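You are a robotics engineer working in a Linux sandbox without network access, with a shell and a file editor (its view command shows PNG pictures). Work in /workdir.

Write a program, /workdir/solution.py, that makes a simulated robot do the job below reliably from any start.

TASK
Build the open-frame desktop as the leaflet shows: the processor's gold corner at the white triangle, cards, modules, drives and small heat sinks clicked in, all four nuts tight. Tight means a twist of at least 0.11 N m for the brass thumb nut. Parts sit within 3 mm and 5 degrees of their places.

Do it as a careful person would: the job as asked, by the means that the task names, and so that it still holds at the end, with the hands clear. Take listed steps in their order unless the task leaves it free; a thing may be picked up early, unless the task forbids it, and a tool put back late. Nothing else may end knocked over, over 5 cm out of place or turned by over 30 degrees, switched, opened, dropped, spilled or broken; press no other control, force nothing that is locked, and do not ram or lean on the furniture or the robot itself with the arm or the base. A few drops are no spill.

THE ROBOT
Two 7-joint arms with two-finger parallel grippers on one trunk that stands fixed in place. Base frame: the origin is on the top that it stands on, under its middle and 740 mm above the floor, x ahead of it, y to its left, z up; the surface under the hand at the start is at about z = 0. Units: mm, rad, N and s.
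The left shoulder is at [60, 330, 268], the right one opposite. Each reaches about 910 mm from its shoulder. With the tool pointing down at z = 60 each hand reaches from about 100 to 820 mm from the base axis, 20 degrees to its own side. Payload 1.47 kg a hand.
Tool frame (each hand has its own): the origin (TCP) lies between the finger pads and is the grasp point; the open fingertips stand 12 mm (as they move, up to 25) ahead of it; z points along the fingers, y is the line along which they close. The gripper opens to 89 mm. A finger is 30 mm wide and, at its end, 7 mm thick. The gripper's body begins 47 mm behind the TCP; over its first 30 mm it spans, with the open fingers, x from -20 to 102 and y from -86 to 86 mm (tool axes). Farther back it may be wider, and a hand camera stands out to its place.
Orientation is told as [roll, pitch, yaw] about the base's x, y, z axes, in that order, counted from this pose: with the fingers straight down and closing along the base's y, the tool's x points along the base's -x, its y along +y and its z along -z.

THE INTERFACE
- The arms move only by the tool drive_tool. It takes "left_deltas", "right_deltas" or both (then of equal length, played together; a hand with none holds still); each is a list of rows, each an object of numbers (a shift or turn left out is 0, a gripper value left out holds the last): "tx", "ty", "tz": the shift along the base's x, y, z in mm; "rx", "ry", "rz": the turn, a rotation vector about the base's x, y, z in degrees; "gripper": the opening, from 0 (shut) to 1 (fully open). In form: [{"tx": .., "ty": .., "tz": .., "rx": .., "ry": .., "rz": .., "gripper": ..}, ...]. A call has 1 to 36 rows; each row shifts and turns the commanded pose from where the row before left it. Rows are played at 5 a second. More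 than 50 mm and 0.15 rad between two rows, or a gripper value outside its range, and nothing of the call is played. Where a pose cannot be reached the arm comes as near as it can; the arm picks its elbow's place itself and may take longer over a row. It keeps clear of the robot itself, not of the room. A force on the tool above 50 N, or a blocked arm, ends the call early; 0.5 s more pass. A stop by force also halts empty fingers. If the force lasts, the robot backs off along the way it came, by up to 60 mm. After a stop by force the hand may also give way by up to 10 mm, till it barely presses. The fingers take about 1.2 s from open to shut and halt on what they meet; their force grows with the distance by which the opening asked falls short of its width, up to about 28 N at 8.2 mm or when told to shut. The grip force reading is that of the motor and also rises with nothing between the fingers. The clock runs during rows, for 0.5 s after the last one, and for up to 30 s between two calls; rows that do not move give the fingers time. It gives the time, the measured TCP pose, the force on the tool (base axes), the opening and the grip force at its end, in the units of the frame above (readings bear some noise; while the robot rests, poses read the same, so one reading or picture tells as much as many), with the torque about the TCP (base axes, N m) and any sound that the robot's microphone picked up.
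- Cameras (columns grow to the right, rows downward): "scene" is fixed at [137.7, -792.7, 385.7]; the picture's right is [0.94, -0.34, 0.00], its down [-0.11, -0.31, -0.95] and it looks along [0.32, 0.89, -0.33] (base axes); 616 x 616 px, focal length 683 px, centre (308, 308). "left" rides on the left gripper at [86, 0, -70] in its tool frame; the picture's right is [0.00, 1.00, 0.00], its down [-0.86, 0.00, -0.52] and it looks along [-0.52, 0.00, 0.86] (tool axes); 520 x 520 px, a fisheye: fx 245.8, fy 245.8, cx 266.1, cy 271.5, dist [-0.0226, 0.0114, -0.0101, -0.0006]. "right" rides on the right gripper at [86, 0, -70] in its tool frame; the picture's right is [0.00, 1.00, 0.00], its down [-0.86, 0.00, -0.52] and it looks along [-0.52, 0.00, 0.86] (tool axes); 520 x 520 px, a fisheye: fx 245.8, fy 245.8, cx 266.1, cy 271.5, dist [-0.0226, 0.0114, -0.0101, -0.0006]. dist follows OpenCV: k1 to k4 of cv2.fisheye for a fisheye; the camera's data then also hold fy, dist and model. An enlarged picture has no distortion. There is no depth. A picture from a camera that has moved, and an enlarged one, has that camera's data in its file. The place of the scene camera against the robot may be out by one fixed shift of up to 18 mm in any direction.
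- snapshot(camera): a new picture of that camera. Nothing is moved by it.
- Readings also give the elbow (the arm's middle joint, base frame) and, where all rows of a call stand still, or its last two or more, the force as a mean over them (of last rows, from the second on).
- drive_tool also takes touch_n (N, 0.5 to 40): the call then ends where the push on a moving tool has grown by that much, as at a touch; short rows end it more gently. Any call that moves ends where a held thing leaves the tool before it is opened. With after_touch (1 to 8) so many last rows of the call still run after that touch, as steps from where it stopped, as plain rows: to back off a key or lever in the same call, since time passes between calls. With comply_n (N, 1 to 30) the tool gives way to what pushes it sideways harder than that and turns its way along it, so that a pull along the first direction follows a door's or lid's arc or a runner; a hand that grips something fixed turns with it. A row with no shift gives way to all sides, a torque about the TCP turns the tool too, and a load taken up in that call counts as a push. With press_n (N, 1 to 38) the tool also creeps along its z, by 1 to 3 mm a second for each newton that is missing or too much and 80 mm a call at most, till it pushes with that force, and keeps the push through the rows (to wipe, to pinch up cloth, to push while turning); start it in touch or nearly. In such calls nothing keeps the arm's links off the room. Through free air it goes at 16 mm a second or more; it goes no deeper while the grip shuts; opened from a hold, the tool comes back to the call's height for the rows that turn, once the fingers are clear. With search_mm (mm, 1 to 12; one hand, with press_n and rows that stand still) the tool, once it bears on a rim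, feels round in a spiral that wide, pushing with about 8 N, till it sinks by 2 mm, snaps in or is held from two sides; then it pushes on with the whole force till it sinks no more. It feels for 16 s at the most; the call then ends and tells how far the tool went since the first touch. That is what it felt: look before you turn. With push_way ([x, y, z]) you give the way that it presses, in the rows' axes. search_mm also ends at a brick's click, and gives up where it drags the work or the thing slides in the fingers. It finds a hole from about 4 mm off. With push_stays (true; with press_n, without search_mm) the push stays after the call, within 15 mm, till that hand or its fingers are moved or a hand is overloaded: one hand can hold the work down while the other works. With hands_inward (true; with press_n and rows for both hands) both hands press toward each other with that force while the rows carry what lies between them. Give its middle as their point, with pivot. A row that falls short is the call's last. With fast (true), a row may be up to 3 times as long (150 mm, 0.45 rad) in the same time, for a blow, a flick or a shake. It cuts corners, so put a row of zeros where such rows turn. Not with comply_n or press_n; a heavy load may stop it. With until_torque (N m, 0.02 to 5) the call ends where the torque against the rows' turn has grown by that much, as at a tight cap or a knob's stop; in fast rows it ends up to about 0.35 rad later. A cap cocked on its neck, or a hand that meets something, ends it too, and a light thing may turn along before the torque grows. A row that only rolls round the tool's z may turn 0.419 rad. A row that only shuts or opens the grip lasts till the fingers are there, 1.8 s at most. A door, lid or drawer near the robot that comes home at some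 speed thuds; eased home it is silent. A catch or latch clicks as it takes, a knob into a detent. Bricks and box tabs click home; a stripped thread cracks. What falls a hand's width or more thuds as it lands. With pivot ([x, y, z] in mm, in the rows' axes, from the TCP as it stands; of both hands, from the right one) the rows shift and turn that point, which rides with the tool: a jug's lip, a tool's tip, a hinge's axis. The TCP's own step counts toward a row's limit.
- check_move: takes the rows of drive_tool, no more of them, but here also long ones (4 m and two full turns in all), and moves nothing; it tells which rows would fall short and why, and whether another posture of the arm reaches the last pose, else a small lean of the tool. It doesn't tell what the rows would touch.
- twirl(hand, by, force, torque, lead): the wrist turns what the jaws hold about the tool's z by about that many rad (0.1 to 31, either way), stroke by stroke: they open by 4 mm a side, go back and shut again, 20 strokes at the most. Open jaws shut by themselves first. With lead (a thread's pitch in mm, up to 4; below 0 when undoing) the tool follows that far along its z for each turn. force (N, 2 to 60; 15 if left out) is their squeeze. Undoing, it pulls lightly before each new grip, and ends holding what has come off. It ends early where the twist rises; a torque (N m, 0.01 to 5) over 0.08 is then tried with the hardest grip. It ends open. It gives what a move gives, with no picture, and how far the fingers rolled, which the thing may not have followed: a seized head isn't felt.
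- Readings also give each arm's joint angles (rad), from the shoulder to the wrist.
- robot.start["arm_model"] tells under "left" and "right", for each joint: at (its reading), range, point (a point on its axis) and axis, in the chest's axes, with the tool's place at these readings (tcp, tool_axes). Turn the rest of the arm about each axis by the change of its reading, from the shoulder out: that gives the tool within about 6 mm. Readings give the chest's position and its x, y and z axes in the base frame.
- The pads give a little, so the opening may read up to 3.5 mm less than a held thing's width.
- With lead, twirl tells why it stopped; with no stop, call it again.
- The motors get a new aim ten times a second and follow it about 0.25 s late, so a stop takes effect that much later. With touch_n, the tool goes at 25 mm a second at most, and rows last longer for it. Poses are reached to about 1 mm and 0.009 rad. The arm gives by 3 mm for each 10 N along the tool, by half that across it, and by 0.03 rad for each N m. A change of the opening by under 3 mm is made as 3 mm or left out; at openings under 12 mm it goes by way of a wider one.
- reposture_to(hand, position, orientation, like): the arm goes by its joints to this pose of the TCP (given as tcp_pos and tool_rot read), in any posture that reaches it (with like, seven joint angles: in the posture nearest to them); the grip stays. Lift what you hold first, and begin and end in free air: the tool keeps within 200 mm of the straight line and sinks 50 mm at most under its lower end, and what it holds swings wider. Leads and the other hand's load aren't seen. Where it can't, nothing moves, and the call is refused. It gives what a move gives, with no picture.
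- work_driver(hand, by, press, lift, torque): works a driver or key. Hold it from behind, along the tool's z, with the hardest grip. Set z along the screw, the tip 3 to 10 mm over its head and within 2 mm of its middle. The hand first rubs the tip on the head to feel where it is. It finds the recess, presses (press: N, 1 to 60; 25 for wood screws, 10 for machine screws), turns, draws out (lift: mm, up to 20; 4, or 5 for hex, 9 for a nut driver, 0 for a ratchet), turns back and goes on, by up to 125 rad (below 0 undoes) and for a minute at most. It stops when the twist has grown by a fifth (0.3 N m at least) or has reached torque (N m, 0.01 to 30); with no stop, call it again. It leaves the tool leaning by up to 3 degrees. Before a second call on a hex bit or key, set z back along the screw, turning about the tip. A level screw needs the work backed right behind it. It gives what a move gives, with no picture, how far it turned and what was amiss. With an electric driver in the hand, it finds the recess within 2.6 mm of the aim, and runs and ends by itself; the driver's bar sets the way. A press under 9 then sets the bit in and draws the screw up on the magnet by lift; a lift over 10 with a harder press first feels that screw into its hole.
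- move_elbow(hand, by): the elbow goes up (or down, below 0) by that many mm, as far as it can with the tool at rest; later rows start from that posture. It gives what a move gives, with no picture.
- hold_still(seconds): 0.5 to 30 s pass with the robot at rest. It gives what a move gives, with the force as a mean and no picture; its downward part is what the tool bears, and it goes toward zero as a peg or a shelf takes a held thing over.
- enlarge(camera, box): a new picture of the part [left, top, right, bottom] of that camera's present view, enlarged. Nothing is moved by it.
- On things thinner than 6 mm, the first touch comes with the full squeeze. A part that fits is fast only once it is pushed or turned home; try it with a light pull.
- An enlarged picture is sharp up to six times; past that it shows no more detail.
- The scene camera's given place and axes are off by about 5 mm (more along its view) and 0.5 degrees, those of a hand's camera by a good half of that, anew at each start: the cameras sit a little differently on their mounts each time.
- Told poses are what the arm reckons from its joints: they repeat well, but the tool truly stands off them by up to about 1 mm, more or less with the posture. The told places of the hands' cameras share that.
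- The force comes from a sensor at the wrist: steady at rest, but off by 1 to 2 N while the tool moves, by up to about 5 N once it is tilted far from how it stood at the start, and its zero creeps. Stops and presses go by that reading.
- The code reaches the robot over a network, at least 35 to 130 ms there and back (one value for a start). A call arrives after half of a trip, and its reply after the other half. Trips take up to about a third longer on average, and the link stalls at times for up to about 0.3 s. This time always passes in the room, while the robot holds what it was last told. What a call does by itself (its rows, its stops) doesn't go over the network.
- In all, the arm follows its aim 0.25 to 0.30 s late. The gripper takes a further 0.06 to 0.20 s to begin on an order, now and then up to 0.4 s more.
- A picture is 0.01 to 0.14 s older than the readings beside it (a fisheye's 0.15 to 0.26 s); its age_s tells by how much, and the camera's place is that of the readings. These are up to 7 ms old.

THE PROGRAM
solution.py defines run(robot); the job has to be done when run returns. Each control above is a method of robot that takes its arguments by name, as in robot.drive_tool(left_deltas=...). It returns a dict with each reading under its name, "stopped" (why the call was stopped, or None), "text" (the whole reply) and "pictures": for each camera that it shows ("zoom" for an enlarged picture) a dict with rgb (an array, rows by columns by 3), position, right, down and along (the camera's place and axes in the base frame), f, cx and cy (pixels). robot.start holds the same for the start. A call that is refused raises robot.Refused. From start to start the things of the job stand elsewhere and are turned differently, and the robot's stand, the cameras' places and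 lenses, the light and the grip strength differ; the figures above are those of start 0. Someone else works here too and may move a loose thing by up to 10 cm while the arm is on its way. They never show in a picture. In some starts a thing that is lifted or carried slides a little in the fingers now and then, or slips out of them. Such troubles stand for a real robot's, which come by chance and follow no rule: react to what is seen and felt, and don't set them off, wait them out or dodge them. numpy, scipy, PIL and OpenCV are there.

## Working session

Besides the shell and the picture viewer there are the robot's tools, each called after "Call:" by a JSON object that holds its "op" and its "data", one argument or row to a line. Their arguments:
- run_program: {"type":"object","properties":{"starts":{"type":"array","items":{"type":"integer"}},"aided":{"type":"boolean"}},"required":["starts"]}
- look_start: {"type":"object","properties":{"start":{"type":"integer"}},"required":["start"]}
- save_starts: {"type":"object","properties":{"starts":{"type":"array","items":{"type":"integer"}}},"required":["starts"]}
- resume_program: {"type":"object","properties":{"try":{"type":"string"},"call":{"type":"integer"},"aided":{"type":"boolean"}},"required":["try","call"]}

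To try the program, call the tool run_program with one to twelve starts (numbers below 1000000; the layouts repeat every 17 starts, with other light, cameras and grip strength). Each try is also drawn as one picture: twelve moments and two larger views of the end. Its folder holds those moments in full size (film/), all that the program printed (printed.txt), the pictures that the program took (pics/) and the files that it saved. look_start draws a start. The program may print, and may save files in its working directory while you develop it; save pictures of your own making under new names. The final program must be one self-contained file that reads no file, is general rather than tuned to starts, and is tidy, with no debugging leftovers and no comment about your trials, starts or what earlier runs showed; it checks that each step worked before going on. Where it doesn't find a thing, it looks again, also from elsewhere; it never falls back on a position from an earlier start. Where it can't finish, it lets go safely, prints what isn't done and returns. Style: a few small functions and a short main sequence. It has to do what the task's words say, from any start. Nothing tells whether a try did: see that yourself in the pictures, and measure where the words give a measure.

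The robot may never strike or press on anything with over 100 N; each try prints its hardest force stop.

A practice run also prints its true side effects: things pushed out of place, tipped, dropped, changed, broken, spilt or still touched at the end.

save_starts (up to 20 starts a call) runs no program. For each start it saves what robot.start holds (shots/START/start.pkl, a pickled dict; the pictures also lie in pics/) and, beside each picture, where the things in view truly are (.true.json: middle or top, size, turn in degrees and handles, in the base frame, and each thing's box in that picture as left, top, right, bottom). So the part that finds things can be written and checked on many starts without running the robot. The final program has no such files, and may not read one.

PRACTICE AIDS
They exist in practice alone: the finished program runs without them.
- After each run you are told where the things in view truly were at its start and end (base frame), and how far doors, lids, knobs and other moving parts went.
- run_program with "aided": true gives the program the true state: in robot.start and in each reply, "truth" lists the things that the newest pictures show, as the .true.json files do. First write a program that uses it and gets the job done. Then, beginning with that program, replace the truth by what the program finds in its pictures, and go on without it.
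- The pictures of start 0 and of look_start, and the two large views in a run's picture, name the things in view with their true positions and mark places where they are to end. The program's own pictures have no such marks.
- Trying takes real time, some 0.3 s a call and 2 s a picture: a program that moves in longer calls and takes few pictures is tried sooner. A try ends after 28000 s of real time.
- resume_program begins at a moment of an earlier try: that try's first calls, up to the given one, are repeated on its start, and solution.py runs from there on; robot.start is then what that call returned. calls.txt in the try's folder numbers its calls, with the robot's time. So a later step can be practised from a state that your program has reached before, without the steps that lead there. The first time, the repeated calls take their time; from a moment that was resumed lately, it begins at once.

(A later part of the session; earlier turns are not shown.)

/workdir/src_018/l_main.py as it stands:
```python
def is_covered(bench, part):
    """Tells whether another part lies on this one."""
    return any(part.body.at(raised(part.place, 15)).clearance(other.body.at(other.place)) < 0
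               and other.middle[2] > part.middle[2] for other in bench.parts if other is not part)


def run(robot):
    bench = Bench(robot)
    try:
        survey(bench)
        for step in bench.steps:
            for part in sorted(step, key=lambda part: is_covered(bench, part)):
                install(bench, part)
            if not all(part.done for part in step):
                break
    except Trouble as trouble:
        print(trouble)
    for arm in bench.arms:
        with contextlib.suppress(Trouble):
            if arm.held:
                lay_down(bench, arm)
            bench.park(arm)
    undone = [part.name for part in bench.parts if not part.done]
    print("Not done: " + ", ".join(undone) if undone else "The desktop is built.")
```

```bash
cd /workdir; cat src/k_work.py src/l_main.py
```

```text
# ---------------------------------------------------------------- handling parts

def measure(thing, view, spread, wide, others, axes=np.eye(4), stretch=0.0, rivals=()):
    """A thing's pose and quality of fit in one view."""
    def fitted(guess, leeway):
        return fit(thing.shape, guess, [view], np.array(leeway), others, axes, stretch=stretch)

    return refit(fitted, thing.place, spread, wide, rivals)


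def take(bench, arm, part, grip, joints):
    """Closes the hand on a part that lies ready or that the other hand shows. Gives the force on the empty hand."""
    width, expected = grip.widths[0], part.place
    arm.open_to(width + 2 * SLACK)
    try:
        arm.travel(joints, bench.scene(arm))
    except Trouble:
        part.shun(arm, grip)
        raise
    others = bench.sights(part) + [(hand_shape(round(arm.other.gap)), arm.other.place)]
    height, tilt = (1.5, 0.015) if arm.other.held or part.strayed else (0.4, 0.005)
    yaw = 0.005 if part.base in bench.racks else 0.03
    place, quality = measure(part, arm.look_at(part.outline(8)), [1.5, 1.5, height, tilt, tilt, yaw],
                             [4, 4, 2 * height, 0.04, 0.04, 3 * yaw], others, stretch=part.stretch)
    part.put(place, part.base)
    if quality < 0.1 or not part.is_near(expected, 7, 0.3):
        raise Trouble(f"the {part.name} is no longer where it was")

    def pinched(short):
        return part.body.at(place).clearance(between_fingers(width).at(backed(tool, short))) < 0

    tool = place @ grip.tools[0]
    near, idle = arm.slide(backed(tool, 45), speed=80), arm.force
    if not (near and arm.slide(tool if pinched(4.5) else backed(tool, -1.2), speed=20, touch_n=5)):
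        arm.slide(backed(arm.place, 0.5))
    short = placed(inv(arm.place), tool[:3, 3])[2]
    if pinched(short + 1.5):
        arm.open_to(0)
        if max(0.25, width - 4) < arm.gap < width + 4.5:
            arm.held, arm.held_gap, part.tried = part, arm.gap, []
            part.put(backed(arm.place, -short) @ inv(grip.tools[0]), arm)
            return idle
    part.shun(arm, grip)
    withdraw(arm, max(width, arm.gap - SLACK))
    raise Trouble(f"the fingers missed the {part.name}")


def withdraw(arm, width):
    """Opens the hand and takes it back."""
    arm.held = None
    arm.open_to(width + 2 * SLACK)
    arm.slide(backed(arm.place, APPROACH), speed=100)


def check_hold(bench, arm):
    """Measures how the part sits in the hand, where it may have slid or turned. Tells whether that is about as it was."""
    part, expected, closing = arm.held, arm.held.place, arm.place[:3, 1]
    if part.hidden_by(arm):
        return True
    pads, down = pose(placed(arm.place, (fingertip(arm.gap) - 8) * Z)), closing[2] * closing - Z
    slid = np.array([pads @ pose(way * down, turn * closing) @ inv(pads) @ expected
                     for way, turn in itertools.product((0, 6, 12, 18, 24), (-0.2, 0, 0.2))])
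    rivals = [*slid[part.body.at(slid).clearance(between_fingers(arm.gap).at(arm.place)) < 0], *(expected @ turn for turn in part.lookalikes)]
    view = arm.look_at(part.outline(8))
    place, quality = measure(part, view, [0.7, 0.3, 1.2, 0.008, 0.015, 0.008], [4, 0.4, 4, 0.012, 0.12, 0.012],
                             bench.sights(part), arm.place, part.stretch, rivals)
    if quality > 0.1:
        part.put(part.marked(place, view), arm)
    return part.is_near(expected, 6, 0.15)


def check_frame(bench, arm, seat):
    """Measures where the frame stands, by the camera that is to guide the hand. Tells whether it showed there clearly."""
    frame = bench.frame
    points = frame.shape.edges[0]
    view = arm.look_at(placed(frame.place, points[np.linalg.norm(points - seat[:3, 3], axis=1) < 75]), 115)
    place, quality = measure(frame, view, [1.2, 1.2, 0.6, 0.003, 0.003, 0.005], [4, 4, 0.6, 0.003, 0.003, 0.02], bench.sights(frame))
    frame.put(place)
    return quality > 0.16


def is_in_seat(bench, part):
    return any(part.is_near(raised(bench.frame.place @ seat, 2), 4, 0.3) for seat in part.seats)


def pick(bench, part):
    """Finds the part and lifts it. Tells whether it did, or else the part holds fast in its seat."""
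    locate(bench, part)
    part.tried.append(part.middle)
    arm, (grip, *_) = choose(bench, part, [(arm, at_pick(bench, arm, part, part.grips)[0]) for arm in bench.arms])
    usable_grip, joints = at_pick(bench, arm, part, grip)
    if np.isinf(usable_grip.costs[0]):
        raise Trouble(f"the {part.name} is out of reach")
    in_seat = is_in_seat(bench, part)
    on_rack = min(part.body.at(part.place).clearance(rack.body.at(rack.place)) for rack in bench.racks) < 2
    pull = 1.7 + part.shape.radius / 60 if on_rack else 4 if in_seat else 12
    bench.park(arm.other)
    idle, start = take(bench, arm, part, grip, joints[0])[2], arm.place
    if arm.slide(raised(start, 22), speed=25, touch_n=pull + 2.5 + max(0, arm.force[2] - idle)) and idle - arm.force[2] < pull:
        arm.slide(raised(start, LIFT), speed=80)
        return True
    arm.slide(start, speed=25, touch_n=10)
    part.put(part.place)
    part.shun(arm, grip)
    withdraw(arm, arm.gap)
    if not in_seat:
        raise Trouble(f"the {part.name} sticks")
    return False


def held_grip(arm):
    return Grips(inv(arm.held.local)[None], np.array([arm.gap + 1]), np.zeros(1))


def hand_over(bench, giver, grip):
    part = giver.held
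    give_joints, take_joints = meeting(bench, giver, part, grip)
    bench.go(giver, give_joints)
    if check_hold(bench, giver):
        take(bench, giver.other, part, grip, take_joints)
        withdraw(giver, giver.gap)


def regrip(bench, part):
    """Passes the part from hand to hand till it is held so that it can go in."""
    for _ in range(5):
        arm = part.base
        check_hold(bench, arm)
        _, (_, *onward) = choose(bench, part, [(arm, held_grip(arm))])
        if not onward:
            return
        hand_over(bench, arm, onward[0])
    raise Trouble(f"the {part.name} keeps changing hands")


def lay_down(bench, arm):
    """Puts what the hand holds on a free spot of the table."""
    hand, scene = arm.hand(), bench.scene(arm, parked=True)
    spots = pose(RNG.uniform((170, -350, 0), (480, 550, 0), (400, 3)))
    spots = spots[np.argsort(-Boxes.of([(-30, 30, -30, 30, 45, 50)]).at(spots).clearance(scene, 90).round())[:40]]
    reach = (hand.poses[:, 2, 3] + hand.extent()[:, 2]).max()
    tools = spots @ downward(reach * Z, RNG.uniform(-np.pi, np.pi, len(spots)))
    joints, found = arm.postures([raised(tools, 25), tools], hand, scene, 15)
    if not found.any():
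        raise Trouble(f"there is no room to put the {arm.held.name} down")
    bench.go(arm, joints[found.argmax()])
    arm.lower(40)
    arm.lose()
    withdraw(arm, arm.gap + 20)


# ---------------------------------------------------------------- setting parts in

def height_above(bench, part, seat):
    return part.middle[2] - placed(bench.frame.place @ seat, part.shape.middle)[2]


def offer(bench, arm, doubting=True):
    """Brings the held part just above its seat, and gives that seat."""
    part = arm.held
    costs, (seat,), (joints,) = at_seat(bench, arm, part, held_grip(arm))
    if np.isinf(costs[0]):
        raise Trouble(f"the {part.name} cannot be set in as it is held")
    bench.go(arm, joints)
    for height in (8, 3):
        if not check_hold(bench, arm):
            arm.slide(raised(arm.place, part.depth + HOVER - height_above(bench, part, seat)), speed=50)
            raise Trouble(f"the {part.name} has moved in the fingers")
        if not check_frame(bench, arm, seat) and doubting and height > 3:
            follow(bench, bench.frame, views_round(bench, bench.frame, 2))
            return offer(bench, arm, False)
        arm.slide(raised(bench.frame.place @ seat, part.depth + height) @ inv(part.local), speed=3 * height, touch_n=4)
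    return seat


def feel_in(bench, arm, seat):
    """Lowers the held part into its seat. It feels for the mouth if it lands on the rim, and rocks if it jams there."""
    part, clicks, mouth = arm.held, arm.clicks, raised(bench.frame.place @ seat, arm.held.depth)
    foot = np.r_[placed(mouth, part.shape.middle)[:2], bench.frame.place[2, 3] + part.seat[2, 3] + part.depth]
    for way in (None, 2.5, Z, arm.place[:3, 1], 4, Z):
        if np.ndim(way):
            arm.rock(foot, 1.6 * DEG * way)
        elif way:
            arm.feel_round(way)
        arm.lower(height_above(bench, part, seat) + 8)
        if arm.clicks > clicks or height_above(bench, part, seat) < part.entered:
            return
    if not part.hidden_by(arm):
        arm.slide(raised(arm.place, part.depth + HOVER - height_above(bench, part, seat)), speed=30)
        raise Trouble(f"the {part.name} does not go in")


def stand_over(bench, part, height, gap, cost_of):
    """Brings the nearest hand that can over the part's seat, fingers down. Gives it, and its pose with their tips at height."""
    tools = part.seat @ downward((height + fingertip(gap)) * Z, np.arange(0, 360, 15) * DEG)
    for arm in sorted(bench.arms, key=lambda arm: np.linalg.norm(arm.place[:3, 3] - part.middle)):
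        scene, lowest = bench.scene(arm, part, parked=True), bench.frame.place @ tools
        joints, found = arm.postures([raised(lowest, 40), lowest], hand_boxes(gap), scene, 5)
        costs = np.where(found & (hand_boxes(gap).at(lowest).clearance(scene) > 2), cost_of(arm, tools, joints), np.inf)
        if np.isfinite(costs.min()):
            arm.open_to(gap)
            bench.go(arm, joints[costs.argmin()])
            check_frame(bench, arm, part.seat)
            return arm, bench.frame.place @ tools[costs.argmin()]
    raise Trouble(f"no hand gets at the {part.name}")


def press_home(bench, part):
    """Presses on the part with shut fingertips that lie across it. Tells whether it clicked."""
    def cost_of(arm, tools, joints):
        crossing = np.abs(tools[:, 0, 0])
        return np.where(crossing > 0.6, np.abs(joints - arm.joints).max(1) - 3 * crossing, np.inf)

    arm, lowest = stand_over(bench, part, part.shape.high[2] - 3, 0, cost_of)
    clicks = arm.clicks
    if arm.slide(raised(lowest, 12), speed=40, touch_n=4) and not arm.lower(26):
        arm.slide(raised(lowest, 40), speed=60)
        return False
    arm.press(42)
    arm.slide(raised(lowest, 40), speed=60)
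    return arm.clicks > clicks


def roll_home(bench, coin):
    """Rolls a coin cell that stands loose in its socket on by steps, and presses after each. Tells whether it clicked."""
    def cost_of(arm, tools, joints):
        return np.where(np.abs(tools[:, 0, 1]) > 0.99, strain(joints), np.inf)

    arm, upright = stand_over(bench, coin, 13, 3 + 2 * SLACK, cost_of)
    before, after = (pose(coin.middle, way * 12 * DEG * upright[:3, 1]) @ pose(-coin.middle) @ upright for way in (-1, 1))
    clicks = arm.clicks
    arm.slide(raised(before, 15), speed=40)
    for _ in range(22):
        arm.slide(before, speed=20, touch_n=6)
        arm.open_to(0)
        if arm.clicks > clicks or not 2 < arm.gap < 5:
            break
        arm.slide(raised(after, 4), speed=25, touch_n=8)
        arm.lower(5)
        arm.press(30)
        arm.open_to(3 + 2 * SLACK)
    withdraw(arm, 3)
    return arm.clicks > clicks


def click_in(bench, part):
    """Makes a part click that stands in its seat. Tells whether it did."""
    return press_home(bench, part) or (roll_home if isinstance(part, Coin) else press_home)(bench, part)


def turn_nut(arm, nut, lowest, way):
    """Turns a nut by one stroke, in the middle of the wrist's range, where the elbow keeps still. Tells what stopped it."""
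    height = max(0.5, 3.5 - nut.turned * nut.pitch / (2 * np.pi))
    if not arm.slide(raised(lowest, height) @ pose(turn=-way * nut.stroke / 2 * Z), speed=25, touch_n=5):
        return "a touch"
    reply = arm.call("twirl", hand=arm.side, by=way * nut.stroke, lead=way * nut.pitch, torque=0.16)
    nut.turned += way * max(0.5, abs(reply.get("fingers rolled", 0)))
    return reply["stopped"] or ""


def screw_down(bench, nut):
    """Turns a nut down its stud, and tells whether it is tight. One that jams early is undone again."""
    arm, lowest = stand_over(bench, nut, 3.5, nut.width + 2 * SLACK, lambda arm, tools, joints: strain(joints) + np.abs(joints[:, 6]))
    stop = ""
    while nut.turned < 64 and (not stop or "too hard" in stop):
        stop = turn_nut(arm, nut, lowest, 1)
    jammed = "torque" in stop and nut.turned < 24
    while jammed and nut.turned > -3 and not turn_nut(arm, nut, lowest, -1):
        pass
    withdraw(arm, nut.width)
    return "torque" in stop and not jammed


def is_seated(bench, arm, part):
    """Tells whether the part shows at its place."""
    view, seat = arm.look_at(part.outline(8)), part.place
    place, quality = measure(part, view, [0.8, 0.8, 0.5, 0.008, 0.008, 0.01], [3, 3, 2, 0.08, 0.08, 0.06], bench.sights(part), stretch=part.stretch)
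    part.put(part.marked(place, view))
    seated = quality > 0.15 and part.is_near(seat, 3, 4 * DEG)
    part.put(seat, bench.frame)
    return seated


def set_in(bench, arm):
    """Sets the held part into its seat, makes it fast and lets go. Tells whether it is home."""
    part, clicks = arm.held, arm.clicks
    seat, width = offer(bench, arm), arm.gap
    feel_in(bench, arm, seat)
    if isinstance(part, Nut):
        arm.feel_round(2.5)
        part.turned = 0.0
    elif arm.clicks == clicks:
        arm.press(26 if part.clicks else 7)
    height, part.strayed = height_above(bench, part, seat), True
    part.put(bench.frame.place @ seat, bench.frame)
    withdraw(arm, width)
    if isinstance(part, Nut):
        return screw_down(bench, part)
    if part.clicks:
        return arm.clicks > clicks or click_in(bench, part)
    return height < 2.5 and is_seated(bench, arm, part)


def make_fast(bench, part):
    """Finishes a part that has caught in its seat by itself. Tells whether it is home."""
    part.put(part.place, bench.frame)
    if isinstance(part, Nut):
        return screw_down(bench, part)
    return part.clicks and (press_home(bench, part) or height_above(bench, part, part.seat) < 1.5)


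def install(bench, part):
    """Gets a part into its place, taking it up again from wherever a failed attempt has left it."""
    failures = 0
    for _ in range(9):
        try:
            if isinstance(part.base, Arm) or pick(bench, part):
                regrip(bench, part)
                part.done = set_in(bench, part.base)
            else:
                part.done = make_fast(bench, part)
            if part.done:
                return
            raise Trouble(f"the {part.name} is not home")
        except Trouble as trouble:
            print(f"{part.name}: {trouble}")
            failures = failures + 1 if isinstance(part.base, Arm) else 0
        if failures > 1:
            with contextlib.suppress(Trouble):
                lay_down(bench, part.base)
def is_blocked(bench, part):
    """Tells whether another part lies on this one, or no grip gets at it."""
    covered = any(part.body.at(raised(part.place, 15)).clearance(other.body.at(other.place)) < 0
                  and other.middle[2] > part.middle[2] for other in bench.parts if other is not part)
    return covered or all(np.isinf(at_pick(bench, arm, part, part.grips)[0].costs.min()) for arm in bench.arms)


def run(robot):
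    bench = Bench(robot)
    try:
        survey(bench)
        for step in bench.steps:
            for part in sorted(step, key=lambda part: is_blocked(bench, part)):
                install(bench, part)
            if not all(part.done for part in step):
                break
    except Trouble as trouble:
        print(trouble)
    for arm in bench.arms:
        with contextlib.suppress(Trouble):
            if arm.held:
                lay_down(bench, arm)
            bench.park(arm)
    undone = [part.name for part in bench.parts if not part.done]
    print("Not done: " + ", ".join(undone) if undone else "The desktop is built.")
```

```bash
cd /workdir; cat lg.py; cat devlog.py; cat exp.py; cat off.py; cat ov.py; ls runs | tail -40
```

```text
"""lg.py RUN [part indices] [-v] [-b]: compact view of dev.txt (-b: only parts with trouble)"""
import sys,re,glob
verbose='-v' in sys.argv; idx=[int(a) for a in sys.argv[2:] if a[0]!='-']
for f in sorted(glob.glob(f'/workdir/runs/{sys.argv[1]}{"" if "start" in sys.argv[1] else "*"}/dev.txt')):
  print('##',f.split('/')[-2])
  for t in open(f).read().split('=====')[1:]:
    L=t.splitlines(); out=[]; k=int(L[0].split()[0])
    if idx and k not in idx: continue
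    if '-b' in sys.argv and 'SAY' not in t.replace('SAY The desk','') and 'RESULT True' in t and 'heard\': \'t' not in t: continue
    if verbose:
        print('\n'.join(l[:200].replace(', ',',').replace("the force on the tool changed by as much as was asked;",'touch') for l in L if (not ' repos ' in l or 'stopped' in l or 'heard' in l) and ' hold_ ' not in l)); continue
    for l in L[1:]:
        w=l.split()
        if l.startswith('STATE'): out.append('@'+w[3]) if w[1][0]!='s' else None
        elif l.startswith('  fit'): out.append('%s%s:%.1f'%({'take':'T','check_hold':'h','check_frame':'f'}.get(w[1],'s'),w[3][2:],sum(x*x for x in eval(re.search(r'd (\[.*?\])',l).group(1)))**.5))
        elif l.startswith('search') and 'TROUBLE' not in l: out.append('S'+re.search(r'r(\d+) q(\S+)',l).group(1)+'q'+re.search(r' q\d(\S+)',l).group(1)+(lambda m:'e%.0f'%sum(x*x for x in eval(m.group(1)))**.5 if m else '')(re.search(r'err (\[.*?\])',l)))
        elif l.startswith('choose') and 'TROUBLE' not in l: m=re.search(r'(left|right) (\[.*\])',l); g=eval(m.group(2)); out.append(m.group(1)[0].upper()+str([x[0] for x in g]).replace(' ','')) if g[0][3] else None
        elif l.startswith('HEIGHT'): z='z%s'%eval(re.search(r'\[.*?\]',l).group(0))[2]; out.append(z) if z!=out[-1] else None
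        elif l.startswith(('press_home','screw_down','roll_home')) and 'TROUBLE' not in l: out.append(w[1][0]+w[2][0])
        elif l.startswith(('SAY','RESULT F')): out.append('{'+re.sub(r'the | of the fingers|'+L[0].split(None,1)[1],'',l.split(': ')[-1]).strip()[:40]+'}')
        elif 'heard' in l and 'TEXT' not in l: out.append('<'+re.search(r"'heard': '(.*?)'",l).group(1)+'>')
        elif l.startswith('INJECT'): out.append('**'+w[1]+'**')
        elif l.startswith('GAVE'): out.append('GAVEUP')
        elif 'pivot' in l: out.append('%')
        elif 'search_mm' in l: out.append('~')
        elif 'passed its limit' in l or 'left the' in l or 'REFUSED' in l or 'blocked' in l: out.append('!R' if 'REFUSED' in l else '!'+l.strip()[:12]+l[-50:])
    print(L[0].strip()[:9],*out)
"""logging wrappers used only while developing"""
import pickle,time,sys,os,functools,numpy as np,cv2
sys.path.insert(0,'/workdir')
LOG=open('dev.txt','w'); N=[0]; T0=time.time(); TRUTH={}; ROBOT=[None]; FITS=[]; JOINTS=False
def log(*a): print(*a,file=LOG,flush=True)
def r(x,n=1): return (np.round(np.asarray(x,float),n)+0).tolist()
CAP=[1e9]; DROP=[]; BENCH=[None]; PLAN={}; GL=[None]; DICE=np.random.default_rng()
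class GiveUp(BaseException): pass
def callers():
    f=sys._getframe(); out=[]
    while f: out.append(f.f_code.co_name); f=f.f_back
    return out
def inject(spy,name,k):
    arms=[a for a in BENCH[0].arms if a.held]
    if len(arms)!=1: return
    a=arms[0]; who=callers(); phase=DROP[0]; side=a.side
    if k.get('hand',side)!=side or a.other.side+'_deltas' in k or name=='enlarge': return
    if not (phase=='low' and 'pick' in who and 'touch_n' not in k and name=='drive_tool' or phase=='lift' and 'check_hold' in who or phase=='carry' and name=='reposture_to' or phase=='hover' and 'offer' in who and 'check_hold' in who): return
    DROP.clear(); G=GL[0]
    if phase=='carry':
        j=a.joints+DICE.uniform(.15,.9)*(np.array(k['like'])-a.joints); t=a.tool(j)
        try: spy.reposture_to(hand=side,position=t[:3,3].tolist(),orientation=G['Rotation'].from_matrix((t@G['inv'](G['TOOL_DOWN']))[:3,:3]).as_euler('xyz').tolist(),like=j.tolist())
        except spy.Refused: pass
    log('INJECT',phase,spy.last[side+'_tcp_pos'])
    spy.drive_tool(**{side+'_deltas':[{'gripper':min(1,(a.gap+14)/89)}]*2}); spy.drive_tool(**{side+'_deltas':[{'gripper':0}]})
class Spy:
    def __init__(s,robot): pickle.dump(robot.start,open('start.pkl','wb')); s._r=robot; s.start=robot.start; s.Refused=robot.Refused; s.last=None
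    def __getattr__(s,name):
        f=getattr(s._r,name)
        def g(**k):
            if N[0]>CAP[0]: CAP[0]=1e9; raise GiveUp()
            if DROP: inject(s,name,k)
            N[0]+=1
            try: rep=f(**k)
            except s.Refused as e: log(N[0],name,'REFUSED',e); raise
            for t in rep.get('truth') or []: TRUTH.setdefault(t['name'],[]).append((N[0],t))
            if name not in('enlarge','snapshot'):
                s.last=rep; opts={a:b for a,b in k.items() if not a.endswith('_deltas') and a not in('like','position','orientation')}
                side=k.get('hand') or ('left' if 'left_deltas' in k else 'right' if 'right_deltas' in k else None)
                rows=k.get(str(side)+'_deltas'); d=''
                if rows: d='%dx'%len(rows)+str({a:round(b*(1 if a=='gripper' else len(rows)),2) for a,b in rows[0].items() if abs(b)>.004 or a=='gripper'})
                extra={a:b for a,b in rep.items() if b and 'joints allow' not in a and not a.startswith(('left','right','chest','stopped in','hardest')) and a not in('text','pictures','time','truth','stops so far','head pan, tilt')}
                if 'stopped' in extra: extra['stopped']=extra['stopped'].split(':',1)[-1][:55]
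                if side: log(' ',N[0],'t%.0f'%rep['time'],name[:5],side[0],d.replace("'",''),str(opts).replace("'",''),'->',r(rep[side+'_tcp_pos']),'F',r(rep[side+'_contact_force']),'g',rep[side+'_finger_gap'],extra or '',*(['J',r(rep[side+'_joint angles'],2),'E',r(rep[side+'_elbow'],0)] if name=='twirl' or 'blocked' in str(rep['stopped']) or JOINTS else []))
                if name=='twirl' or 'search_mm' in k or (rep.get('heard') and rep['heard']!='snap'): log('     TEXT',' | '.join(l for l in rep['text'].split('\n') if not l.startswith(('left_','right_','chest','time')))[:600])
            return rep
        return g
def truths(name): return TRUTH.get(name,TRUTH.get('brass '+name,[]))[-12:]
def near(name,p):
    c=[t['centre'] for n,t in TRUTH.get(name,TRUTH.get('brass '+name,[]))[-12:]]
    return r(min((p-np.array(x) for x in c),key=np.linalg.norm)) if c else ''
def install(G):
    fit0=G['fit']; depth=[0]
    def wrap(name,show=None):
        f=G[name]
        @functools.wraps(f)
        def g(*a,**k):
            t0=time.time(); depth[0]+=1
            try: out=f(*a,**k)
            except G['Trouble'] as e: log(name,'TROUBLE',e); raise
            finally: depth[0]-=1
            if show: log(name,show(a,k,out),'(%.1fs)'%(time.time()-t0))
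            return out
        G[name]=g
    wrap('search',lambda a,k,o:'%s r%d q%.2f at %s up %s err %s'%(a[1].name,a[4],o[1],r(G['placed'](o[0],a[1].shape.middle)),r(o[0][2,:3],2),near(a[1].name,G['placed'](o[0],a[1].shape.middle))))
    s0=G['search_strayed']
    def search_strayed(bench,part,views,around,radius,marked=()):
        save_state(bench,'s%d'%N[0]); out=s0(bench,part,views,around,radius,marked)
        pickle.dump(dict(k=bench.parts.index(part),first=part.first_place,olds=[[o.station[2] is v.station[2] for o in bench.first_views].index(True) for v in marked],views=[pack(v) for v in views],around=around,radius=radius,out=out,truth=truths(part.name)),open('stray_%d.pkl'%N[0],'wb'))
        log('  truth',[(n,t['centre'],t['tilt']) for n,t in truths(part.name)[-(4 if 'nut' in part.name else 2 if 'memory' in part.name else 1):]]); return out
    G['search_strayed']=search_strayed; GL[0]=G
    wrap('calibrate',lambda a,k,o:'%s q%.2f %s'%(a[1].side,o,r(G['step_between'](np.eye(4),a[1].mount)*[1,1,1,1e3,1e3,1e3])))
    wrap('choose',lambda a,k,o:'%s %s %s'%(a[1].name,o[0].side,[(r(g.widths[0]),r(g.tools[0,:3,3],0),r(g.tools[0,:3,2],2),r(g.costs[0])) for g in o[1]]))
    for n in('locate','meeting','take','offer','lay_down'): wrap(n)
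    wrap('roll_home',lambda a,k,o:'ROLLED %s'%o); wrap('press_home',lambda a,k,o:'PRESSED %s'%o); wrap('screw_down',lambda a,k,o:'SCREWED %s after %.1f'%(o,a[1].turned))
    f1=G['follow']
    def follow(bench,thing,views):
        p=thing.place; f1(bench,thing,views); log('follow',thing.name,r(G['step_between'](p,thing.place)*[1,1,1,57,57,57]))
    G['follow']=follow
    m0=G['measure']
    def measure(thing,view,spread,wide,others,axes=np.eye(4),stretch=0.,rivals=()):
        shape,guess=thing.shape,thing.place; out=m0(thing,view,spread,wide,others,axes,stretch,rivals); who=sys._getframe(1).f_code.co_name
        c=G['pose'](shape.middle); d=G['step_between'](guess@c,out[0]@c); R=axes[:3,:3]; v=view
        log('  fit',who,'#%d'%N[0],'q%.2f'%out[1],'d',r(d[:3]@R,2),r(d[3:]@R*57.3),'f%d'%v.lens['f'],'err',near(thing.name,(out[0]@c)[:3,3]))
        os.makedirs('ov',exist_ok=True)
        im=(255*(v.rgb/255)**.7).astype(np.uint8); p=G['placed'](out[0],shape.edges[0]); p=p[v.sees(p,[(shape,out[0])]+list(others))]
        u=np.rint(v.pixels(p)).astype(int); im[u[:,1],u[:,0]]=im[u[:,1]+1,u[:,0]]=im[u[:,1],u[:,0]+1]=(255,0,255); cv2.imwrite('ov/%04d_%s.jpg'%(N[0],who),im[:,:,::-1])
        pickle.dump(dict(solids=shape.solids,guess=guess,out=out,spread=spread,axes=axes,others=[(s.solids,p) for s,p in others],views=[pack(v)]),open('ov/%04d_%s.pkl'%(N[0],who),'wb'))
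        return out
    G['measure']=measure
def install_work(G):
    i0,h0,s0,f0=G['install'],G['height_above'],G['survey'],G['find_parts']
    def install(bench,part):
        k=bench.parts.index(part); log('=====',k,part.name); save_state(bench,k); BENCH[0]=bench; CAP[0]=N[0]+600; DROP[:]=[PLAN[k]] if k in PLAN else []
        try: i0(bench,part)
        except GiveUp: log('GAVE UP')
        CAP[0]=1e9; DROP.clear()
        log('RESULT',part.done); failed=not part.done; part.done=True
        if failed:
            print('FAILED',part.name); part.local=part.place; part.base=None
            for a in bench.arms:
                if a.held: a.held=None; a.open_to(89)
    def height_above(bench,part,seat):
        d=G['step_between'](bench.frame.place@seat,part.place); log('HEIGHT',sys._getframe(1).f_code.co_name[:4],r(d[:3]@bench.frame.place[:3,:3],1)); return h0(bench,part,seat)
    def survey(bench): s0(bench); save_state(bench,'survey'); log('walls',bench.back,bench.left)
    def find_parts(bench,views): save_views(views,'views.pkl'); f0(bench,views)
    def say(*a):
        log('SAY',*a)
        if not PLAN: print(*a)
    G.update(install=install,height_above=height_above,survey=survey,find_parts=find_parts,print=say)
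def save_state(b,tag):
    things=[b.frame,b.leaflet,*b.racks,*b.parts]; bases=things+list(b.arms)
    pickle.dump(dict(n=N[0],walls=(b.back,b.left),unknown=(b.unknown.poses,b.unknown.half,b.unknown.radius),arms=[(a.mount,a.tint,a.aim,a.first_view.lens) for a in b.arms],
      things=[(t.name,t.local,bases.index(t.base) if t.base else None,(getattr(t,'done',False),getattr(t,'strayed',False))) for t in things]),open('state_%s.pkl'%tag,'wb')); log('STATE',tag,'call',N[0],'real %.0f'%(time.time()-T0))
def load_state(G,b,path):
    s=pickle.load(open(path,'rb')); things=[b.frame,b.leaflet,*b.racks,*b.parts]; bases=things+list(b.arms); N[0]=s['n']
    b.set_walls(*s['walls']); b.unknown=G['Boxes'](*s['unknown'])
    for a,(m,g,aim,_) in zip(b.arms,s['arms']): a.mount[:]=m; a.aim=aim
    for t,(n,l,k,done) in zip(things,s['things']): t.local=l; t.base=None if k is None else bases[k]; t.done,t.strayed=done
def resume(G,robot,run,tag):
    s=int(run.split('start')[1]); st=pickle.load(open(f'/workdir/shots/{s%17}/start.pkl','rb')) if not os.path.exists(f'/workdir/runs/{run}/start.pkl') else pickle.load(open(f'/workdir/runs/{run}/start.pkl','rb'))
    now=robot.start; robot.start=st; b=G['Bench'](robot); pickle.dump(st,open('start.pkl','wb'))
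    rep=robot._r.hold_still(seconds=0.5) 
    for a in b.arms: a.read(rep)
    log('resumed',[r(a.joints,2) for a in b.arms])
    load_state(G,b,f'/workdir/runs/{run}/state_{tag}.pkl'); N[0]+=1
    return b
def pack(v): return dict(jpg=cv2.imencode('.png',v.rgb)[1],lens=v.lens,told=v.told,mount=v.mount.copy(),gains=v.gains,riders=[(s.solids,p) for s,p in v.riders])
def save_views(views,name): pickle.dump([pack(v) for v in views],open(name,'wb'))
def final(spy):
    b=BENCH[0]; N0=N[0]
    if b is None or not TRUTH: return
    CAP[0]=1e9
    try: b.look(b.frame.outline(),420)
    except Exception: pass
    spy.snapshot(camera='scene'); out=[]; fy=truths('computer frame')[-1][1]['yaw']
    for name,L in TRUTH.items():
        for t in {tuple(t['centre']):t for n,t in L if n==L[-1][0]}.values():
            dy=(t['yaw']-fy+45)%90-45
            if np.linalg.norm(np.array(t['centre'])[:2]-b.frame.middle[:2])<200 and (t['tilt']>1 or abs(dy)>1.5): out.append('%s t%d y%d'%(name.split()[0][:6],t['tilt'],dy))
    print('ASKEW',*out); log('ASKEW',*out)
import sys; sys.path.insert(0,'/workdir')
import devlog
_run=run
def run(robot):
    devlog.install(globals()); devlog.install_work(globals())
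    spy=devlog.Spy(robot); _run(spy); devlog.final(spy)
"""offline benches: live(run) from a try's pictures, old(s) from the stored layouts"""
from dev import *
import os,types,functools
from core import *
import core as C
def truth(s):
    T={}
    for f in glob.glob(f'/workdir/shots/{s%17}/pics/*.true.json'):
        for t in json.load(open(f))['things']: T[t['name'],tuple(t['centre'])]=t
    for t in data(s%17)['truth'].values(): T[t['name'],tuple(t['centre'])]=t
    return list(T.values())
def err(T,p,place): return min([np.linalg.norm(placed(place,p.shape.middle)-t['centre']) for t in T if t['name'].endswith(p.name)] or [-1])
def bench_of(st): return Bench(types.SimpleNamespace(start=st))
def live(run,first=8,last=27):
    b=bench_of(pickle.load(open(f'/workdir/runs/{run}/start.pkl','rb'))); s=pickle.load(open(f'/workdir/runs/{run}/state_survey.pkl','rb'))
    b.set_walls(*s['walls'])
    for a,(m,g,_,_) in zip(b.arms,s['arms']): a.mount[:]=m
    for t,(n,l,k,d) in zip([b.frame,b.leaflet,*b.racks],s['things']): t.local=l
    calls=[l.split() for l in open(f'/workdir/runs/{run}/dev.txt') if ' repos ' in l]; V=[]
    for f in sorted(glob.glob(f'/workdir/runs/{run}/pics/*zoom*.png')):
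        n=int(os.path.basename(f).split('_')[0])
        if n>s['n']: continue
        side=[c[3] for c in calls if int(c[0])<n][-1]; a=b.arms[side=='r']; V.append((n,View(load(f),a.mount,a.gains))); a.gains=V[-1][1].gains
    return b,[v for n,v in sorted(V,key=lambda x:x[0])][first:last]
def old(s):
    M=mounts(); D=data(s); b=bench_of(pickle.load(open(f'/workdir/shots/{s}/start.pkl','rb'))); L=pickle.load(open(f'/workdir/data/lay{s}.pkl','rb'))
    for t,p in zip([b.frame,b.leaflet,*b.racks],L): t.put(p)
    V=[View(r[1],M[s,r[0]].copy(),riders=[(hand_shape(89),r[3])]) for r in D['survey']]
    b.set_walls(table_edge(V,0,b.leaflet.place[0,3]+120),table_edge(V,1,b.left-40)+6)
    return b,V
_sh={}
def shp(sol):
    k=pickle.dumps([r.round(2).tolist() for c,r in sol[:3]]+[len(sol)])
    if k not in _sh: _sh[k]=Shape([(c.replace('metal','steel'),r) for c,r in sol])
    return _sh[k]
def unpack(d):
    v=View.__new__(View); v.rgb=cv2.imdecode(d['jpg'],1); v.lens=d['lens']; v.told=d['told']; v.mount=d['mount']; v.gains=d['gains']; v.riders=[(shp(s),p) for s,p in d['riders']]; return v
def surveyed(s,racks=True):
    run=glob.glob(f'/workdir/runs/01[67]_start{s%17+17}')[0]
    b=bench_of(pickle.load(open(f'{run}/start.pkl','rb'))); st=pickle.load(open(f'{run}/state_survey.pkl','rb')); b.set_walls(*st['walls'])
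    for a,(m,g,_,_) in zip(b.arms,st['arms']): a.mount[:]=m
    for t,(n,l,k,d) in zip([b.frame,b.leaflet,*(b.racks if racks else [])],st['things']): t.local=l
    return b,rebalance(b,[unpack(d) for d in pickle.load(open(f'{run}/views.pkl','rb'))])
def mosaic(V,x0=-50,x1=720,y0=-520,y1=740,s=1.,z=0):
    U,W=np.meshgrid(np.arange(y1,y0,-1/s),np.arange(x1,x0,-1/s)); P=np.stack([W,U,0*U+z],-1); best=np.full(U.shape,1e9); out=np.zeros(U.shape+(3,))
    for v in V:
        px=v.pixels(P); c=np.linalg.norm((P-v.camera[:3,3])[...,:2],axis=-1)+1e6*~v.shows(P)+3e5*(px[...,1]>v.lens['cy']+.42*v.lens['f']); m=(c<best)&(c<1e6); out[m]=v.colours(px)[m]; best[m]=c[m]
    return out.clip(0,255).astype(np.uint8)
def rebalance(b,V):
    for v in V:
        a=min(b.arms,key=lambda a:np.abs(a.mount-v.mount).max()); v.gains=a.tint*table_gains(v.rgb*a.tint,.08)[1]
    return V
@functools.lru_cache()
def bench_at(run,tag='survey'):
    b=bench_of(pickle.load(open(f'/workdir/runs/{run}/start.pkl','rb'))); s=pickle.load(open(f'/workdir/runs/{run}/state_{tag}.pkl','rb'))
    things=[b.frame,b.leaflet,*b.racks,*b.parts]; bases=things+list(b.arms); b.set_walls(*s['walls']); b.unknown=Boxes(*s['unknown'])
    for a,(m,*_) in zip(b.arms,s['arms']): a.mount[:]=m
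    for t,(n,l,k,done) in zip(things,s['things']): t.local=l; t.base=None if k is None else bases[k]
    return b
def stored(run,k,who=None):
    t=[x for x in open(f'/workdir/runs/{run}/dev.txt').read().split('=====')[1:] if x.split()[0]==str(k)][0]; out=[]
    for w,n in re.findall(r'fit (\w+) #(\d+)',t):
        if who and w not in who: continue
        d=pickle.load(open(f'/workdir/runs/{run}/ov/{int(n):04d}_{w}.pkl','rb')); d['views']=rebalance(bench_at(run),[unpack(v) for v in d['views']]); d['others']=[(shp(s),p) for s,p in d['others']]; d['who']=w; d['n']=int(n); out.append(d)
    return out
def crop(v,S,T,size=260,g=.8,ov=False):
    u=v.pixels(placed(T,S.corners)); c=(u.max(0)+u.min(0))/2; h=int(min(260,np.ptp(u,axis=0).max()*.58))
    im=cv2.getRectSubPix(overlay(v,[(S,T)],g=g) if ov else gam((v.rgb*v.gains).clip(0,255),g),(2*h,2*h),tuple(c.tolist())); return cv2.resize(im,(size,size),interpolation=cv2.INTER_AREA)
"""ov.py COLS run:part:who[:k] ... or run:n,n ; SIZE env"""
import sys,glob,cv2,re,os
from util import *
ims=[]; S=int(os.environ.get('S',390))
for a in sys.argv[2:]:
    run,*rest=a.split(':')
    if len(rest)==1: ns=rest[0].split(',')
    else:
        t=[x for x in open(f'runs/{run}/dev.txt').read().split('=====')[1:] if x.split()[0]==rest[0]][0]; al=re.findall(r'fit (\w+) #(\d+)',t)
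        ns=[al[int(k)][1] for k in rest[1].split(',')]
    for n in ns:
        f=glob.glob(f'runs/{run}/ov/{int(n):04d}_*.jpg')[0]; im=cv2.resize(cv2.imread(f)[:,:,::-1],(S,S),interpolation=cv2.INTER_AREA); cv2.putText(im,run.split('_')[1][5:]+' '+f.split('/')[-1][:-4],(3,14),0,.5,(255,255,0)); ims.append(im)
save('v/a.png',tile(ims,int(sys.argv[1])))
018_start36
018_start39
018_start44
018_start46
018_start47
019_start35
019_start37
019_start38
019_start40
019_start41
019_start42
019_start43
019_start45
019_start50
020_start39
020_start44
021_start39
021_start44
022_start39
022_start42
022_start44
023_start51
023_start52
023_start53
023_start54
023_start55
023_start56
023_start57
023_start58
023_start59
023_start60
023_start61
023_start62
024_start10
024_start7
024_start8
024_start9
025_start10
025_start7
025_start9
```

```bash
cd /workdir; python3 lg.py 023_start59 -b | cut -c1-1500; python3 lg.py 023_start62 -b | cut -c1-1200; python3 lg.py 023_start52 -b | cut -c1-1500
```

```text
## 023_start59
0 process @89 S22q.55e2 R[30.6] T.59:0.3 h.07:0.8 h.13:1.1 f.41:0.6 h.19:7.0 z12.6 {has moved in fingers} h.15:1.2 h.08:1.7 T.54:10.1 {is no longer where it was} S600q.57e2 S22q.63e2 R[30.6] T.56:0.7 h.50:2.0 h.37:1.6 f.24:1.5 h.34:0.2 f.18:0.3 z6.4 z0.1 s.41:1.3
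1 chipset @227 S22q.69e2 L[34.0] T.64:3.9 {fingers missed} S22q.00e79 S22q.05e4 S600q.68e2 S22q.69e2 {no grip gets  into its place} S22q.62e1 {no grip gets  into its place} S22q.45e1 {no grip gets  into its place} S22q.70e2 {no grip gets  into its place} S22q.67e1 {no grip gets  into its place} S22q.71e2 {no grip gets  into its place} S22q.64e2 {no grip gets  into its place} S22q.64e2 {no grip gets  into its place} {RESULT False}
7 thumb n @633 S22q.89 R[17.6] T.60:0.7 h.58:1.1 h.54:0.6 f.22:0.7 h.45:0.2 f.21:1.1 z11.9 z3.0 ~ z2.9 f.21:0.7 SF {is not home} S600q.58 S22q.70 R[17.6] T.56:2.8 f.24:1.3 SF {is not home} S600q.60 S22q.69 L[17.6] T.62:0.4 f.56:1.2 SF {is not home} S600q.52 S22q.58 R[17.6] T.58:2.6 f.23:1.3 ST
13 coin c @1169 S22q.43e452 L[3.2] T.76:1.0 {fingers missed} S22q.43e469 L[3.2] T.67:6.8 {fingers missed} S22q.67e455 L[3.2] T.82:1.4 {fingers missed} S22q.65e460 L[20.0] T.21:7.2 {is no longer where it was} S22q.70e443 L[3.2] T.77:1.0 {fingers missed} S22q.68e457 L[20.0] T.06:3.8 {is no longer where it was} S22q.46e462 L[20.0] T.04:3.1 {is no longer where it was} S22q.43e461 L[20.0] T.37:3.7 !1271 t2944 drce on the tool passed its limit at 64 N (the re'} {fingers missed} S22q.66e434 L[20.0] T.33:4.5 !1286 t2965 drce on the tool passed its limit at 69 N (the re'} {fingers missed} {RESULT False}
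12 flash  @1289 S22q.85e3 {no grip gets  into its place} S22q.01e42 S22q.31e3 {no grip gets  into its place} S22q.91e3 {no grip gets  into its place} S22q.84e3 {no grip gets  into its place} S22q.82e3 {no grip gets  into its place} S22q.93e3 {no grip gets  into its place} S22q.90e3 {no grip gets  into its place} S22q.01e2 S22q.00e29 S600q.30e3 S22q.00e23 S600q.42e438 S22q.18e429 {no grip gets  into its place} S600q.46e454 S22q.12e440 S600q.47e455 S22q.17e441 S600q.45e455 S22q.18e438 {was not found} {RESULT False}
## 023_start62
1 chipset @130 S22q.72e0 L[34.0] T.66:1.1 {fingers missed} S22q.00e124 S22q.00e119 S600q.64e1 S22q.67e0 R[34.0] T.57:0.4 h.39:0.8 h.51:0.6 f.44:1.7 h.49:0.3 f.37:0.4 z5.8 z0.3 <snap> z-1.0
7 thumb n @507 S22q.79 R[17.6] T.62:0.4 h.57:0.5 h.42:0.2 f.20:0.9 h.37:0.3 f.19:0.7 z12.1 z1.9 ~ z1.2 f.20:0.5 SF {is not home} S600q.57 S22q.68 R[17.6] T.58:1.0 f.21:1.7 SF {is not home} S600q.53 S22q.69 L[17.6] T.61:0.3 f.60:1.2 ST
## 023_start52
0 process @88 S22q.47e3 R[30.6] T.52:1.6 h.32:1.3 h.32:0.3 f.27:0.7 h.29:0.6 f.24:0.3 z7.0 z2.1 ~ z2.8 z2.7 % z2.1 z2.3 % z2.2 {slipped out} S600q.43e2 S22q.52e2 R[30.6] T.42:1.3 {fingers missed} S600q.28e2 S22q.60e2 L[30.6] T.43:0.3 {fingers missed} S600q.18e2 S22q.58e2 L[30.6] T.49:0.3 {fingers missed} S600q.24e34 S22q.60e2 R[30.6] T.50:0.7 {fingers missed} S600q.19e32 S22q.58e2 R[30.6] T.42:0.8 {fingers missed} S600q.17e25 S22q.54e2 L[30.6] T.45:0.8 {fingers missed} S600q.21e36 S22q.64e2 L[30.6] T.49:0.8 {fingers missed} S600q.22e38 S22q.57e2 R[30.6] T.49:0.5 {fingers missed} {RESULT False}
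5 thumb n @871 S22q.88 R[17.6] T.64:0.9 h.43:1.2 h.52:0.3 f.27:1.4 h.46:0.5 f.31:0.5 z12.2 z9.6 ~ z4.3 ~ z-0.3 f.30:0.4 SF {is not home} S600q.55 S22q.51 L[17.6,17.6] T.36:0.8 h.34:0.1 h.46:0.3 T.60:0.6 {fingers missed} h.43:0.7 h.45:0.5 T.54:0.5 {fingers missed} S600q.59 S22q.80 L[17.6] T.56:0.5 h.47:0.1 !R h.42:0.4 f.27:2.2 h.41:0.2 f.24:1.9 z12.0 z10.3 ~ z3.9 z3.7 ~ z4.1 f.33:6.8 SF {is not home} S600q.76 S22q.66 L[17.6,17.6] T.00:0.0 {is no longer where it was} S600q.49 S22q.55 L[17.6,17.6] T.00:0.0 {is no longer where it was} S600q.33 S22q.60 L[17.6] T.00:0.0 {is no longer where it was} S600q.21 S22q.72 {no grip gets  into its place} S600q.14 S22q.67 {no grip gets  into its place} {RESULT False}
7 thumb n @1535 S22q.88 R[17.6] T.26:0.9 h.24:1.2 <thud> !TEXT head pae tool; the commanded pose is now the measured one {slipped out} S600q.90 S22q.79 L[17.6,17.6] T.52:1.1 h.40:2.1 !R h.44:1.3 T.66:1.0 h.61:0.8 h.53:1.5 f.19:1.4 h.48:0.4 f.16:0.8 z11.9 z4.0 ~ z3.8 f.20:0.3 ST
15 graphi @2029 S22q.67e5 L[47.7,15.4] T.57:0.3 {slipped out} !2046 t4339 rtool; the commanded pose is now the measured one'} S600q.78e5 S22q.72e4 L[47.7,15.4] T.59:0.5 h.55:0.4 h.57:0.7 T.86:2.6 h.79:0.7 h.62:0.7 f.26:1.0 h.62:0.1 f.16:0.3 z9.5 z-0.7 f.34:0.7 <snap> PT
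```

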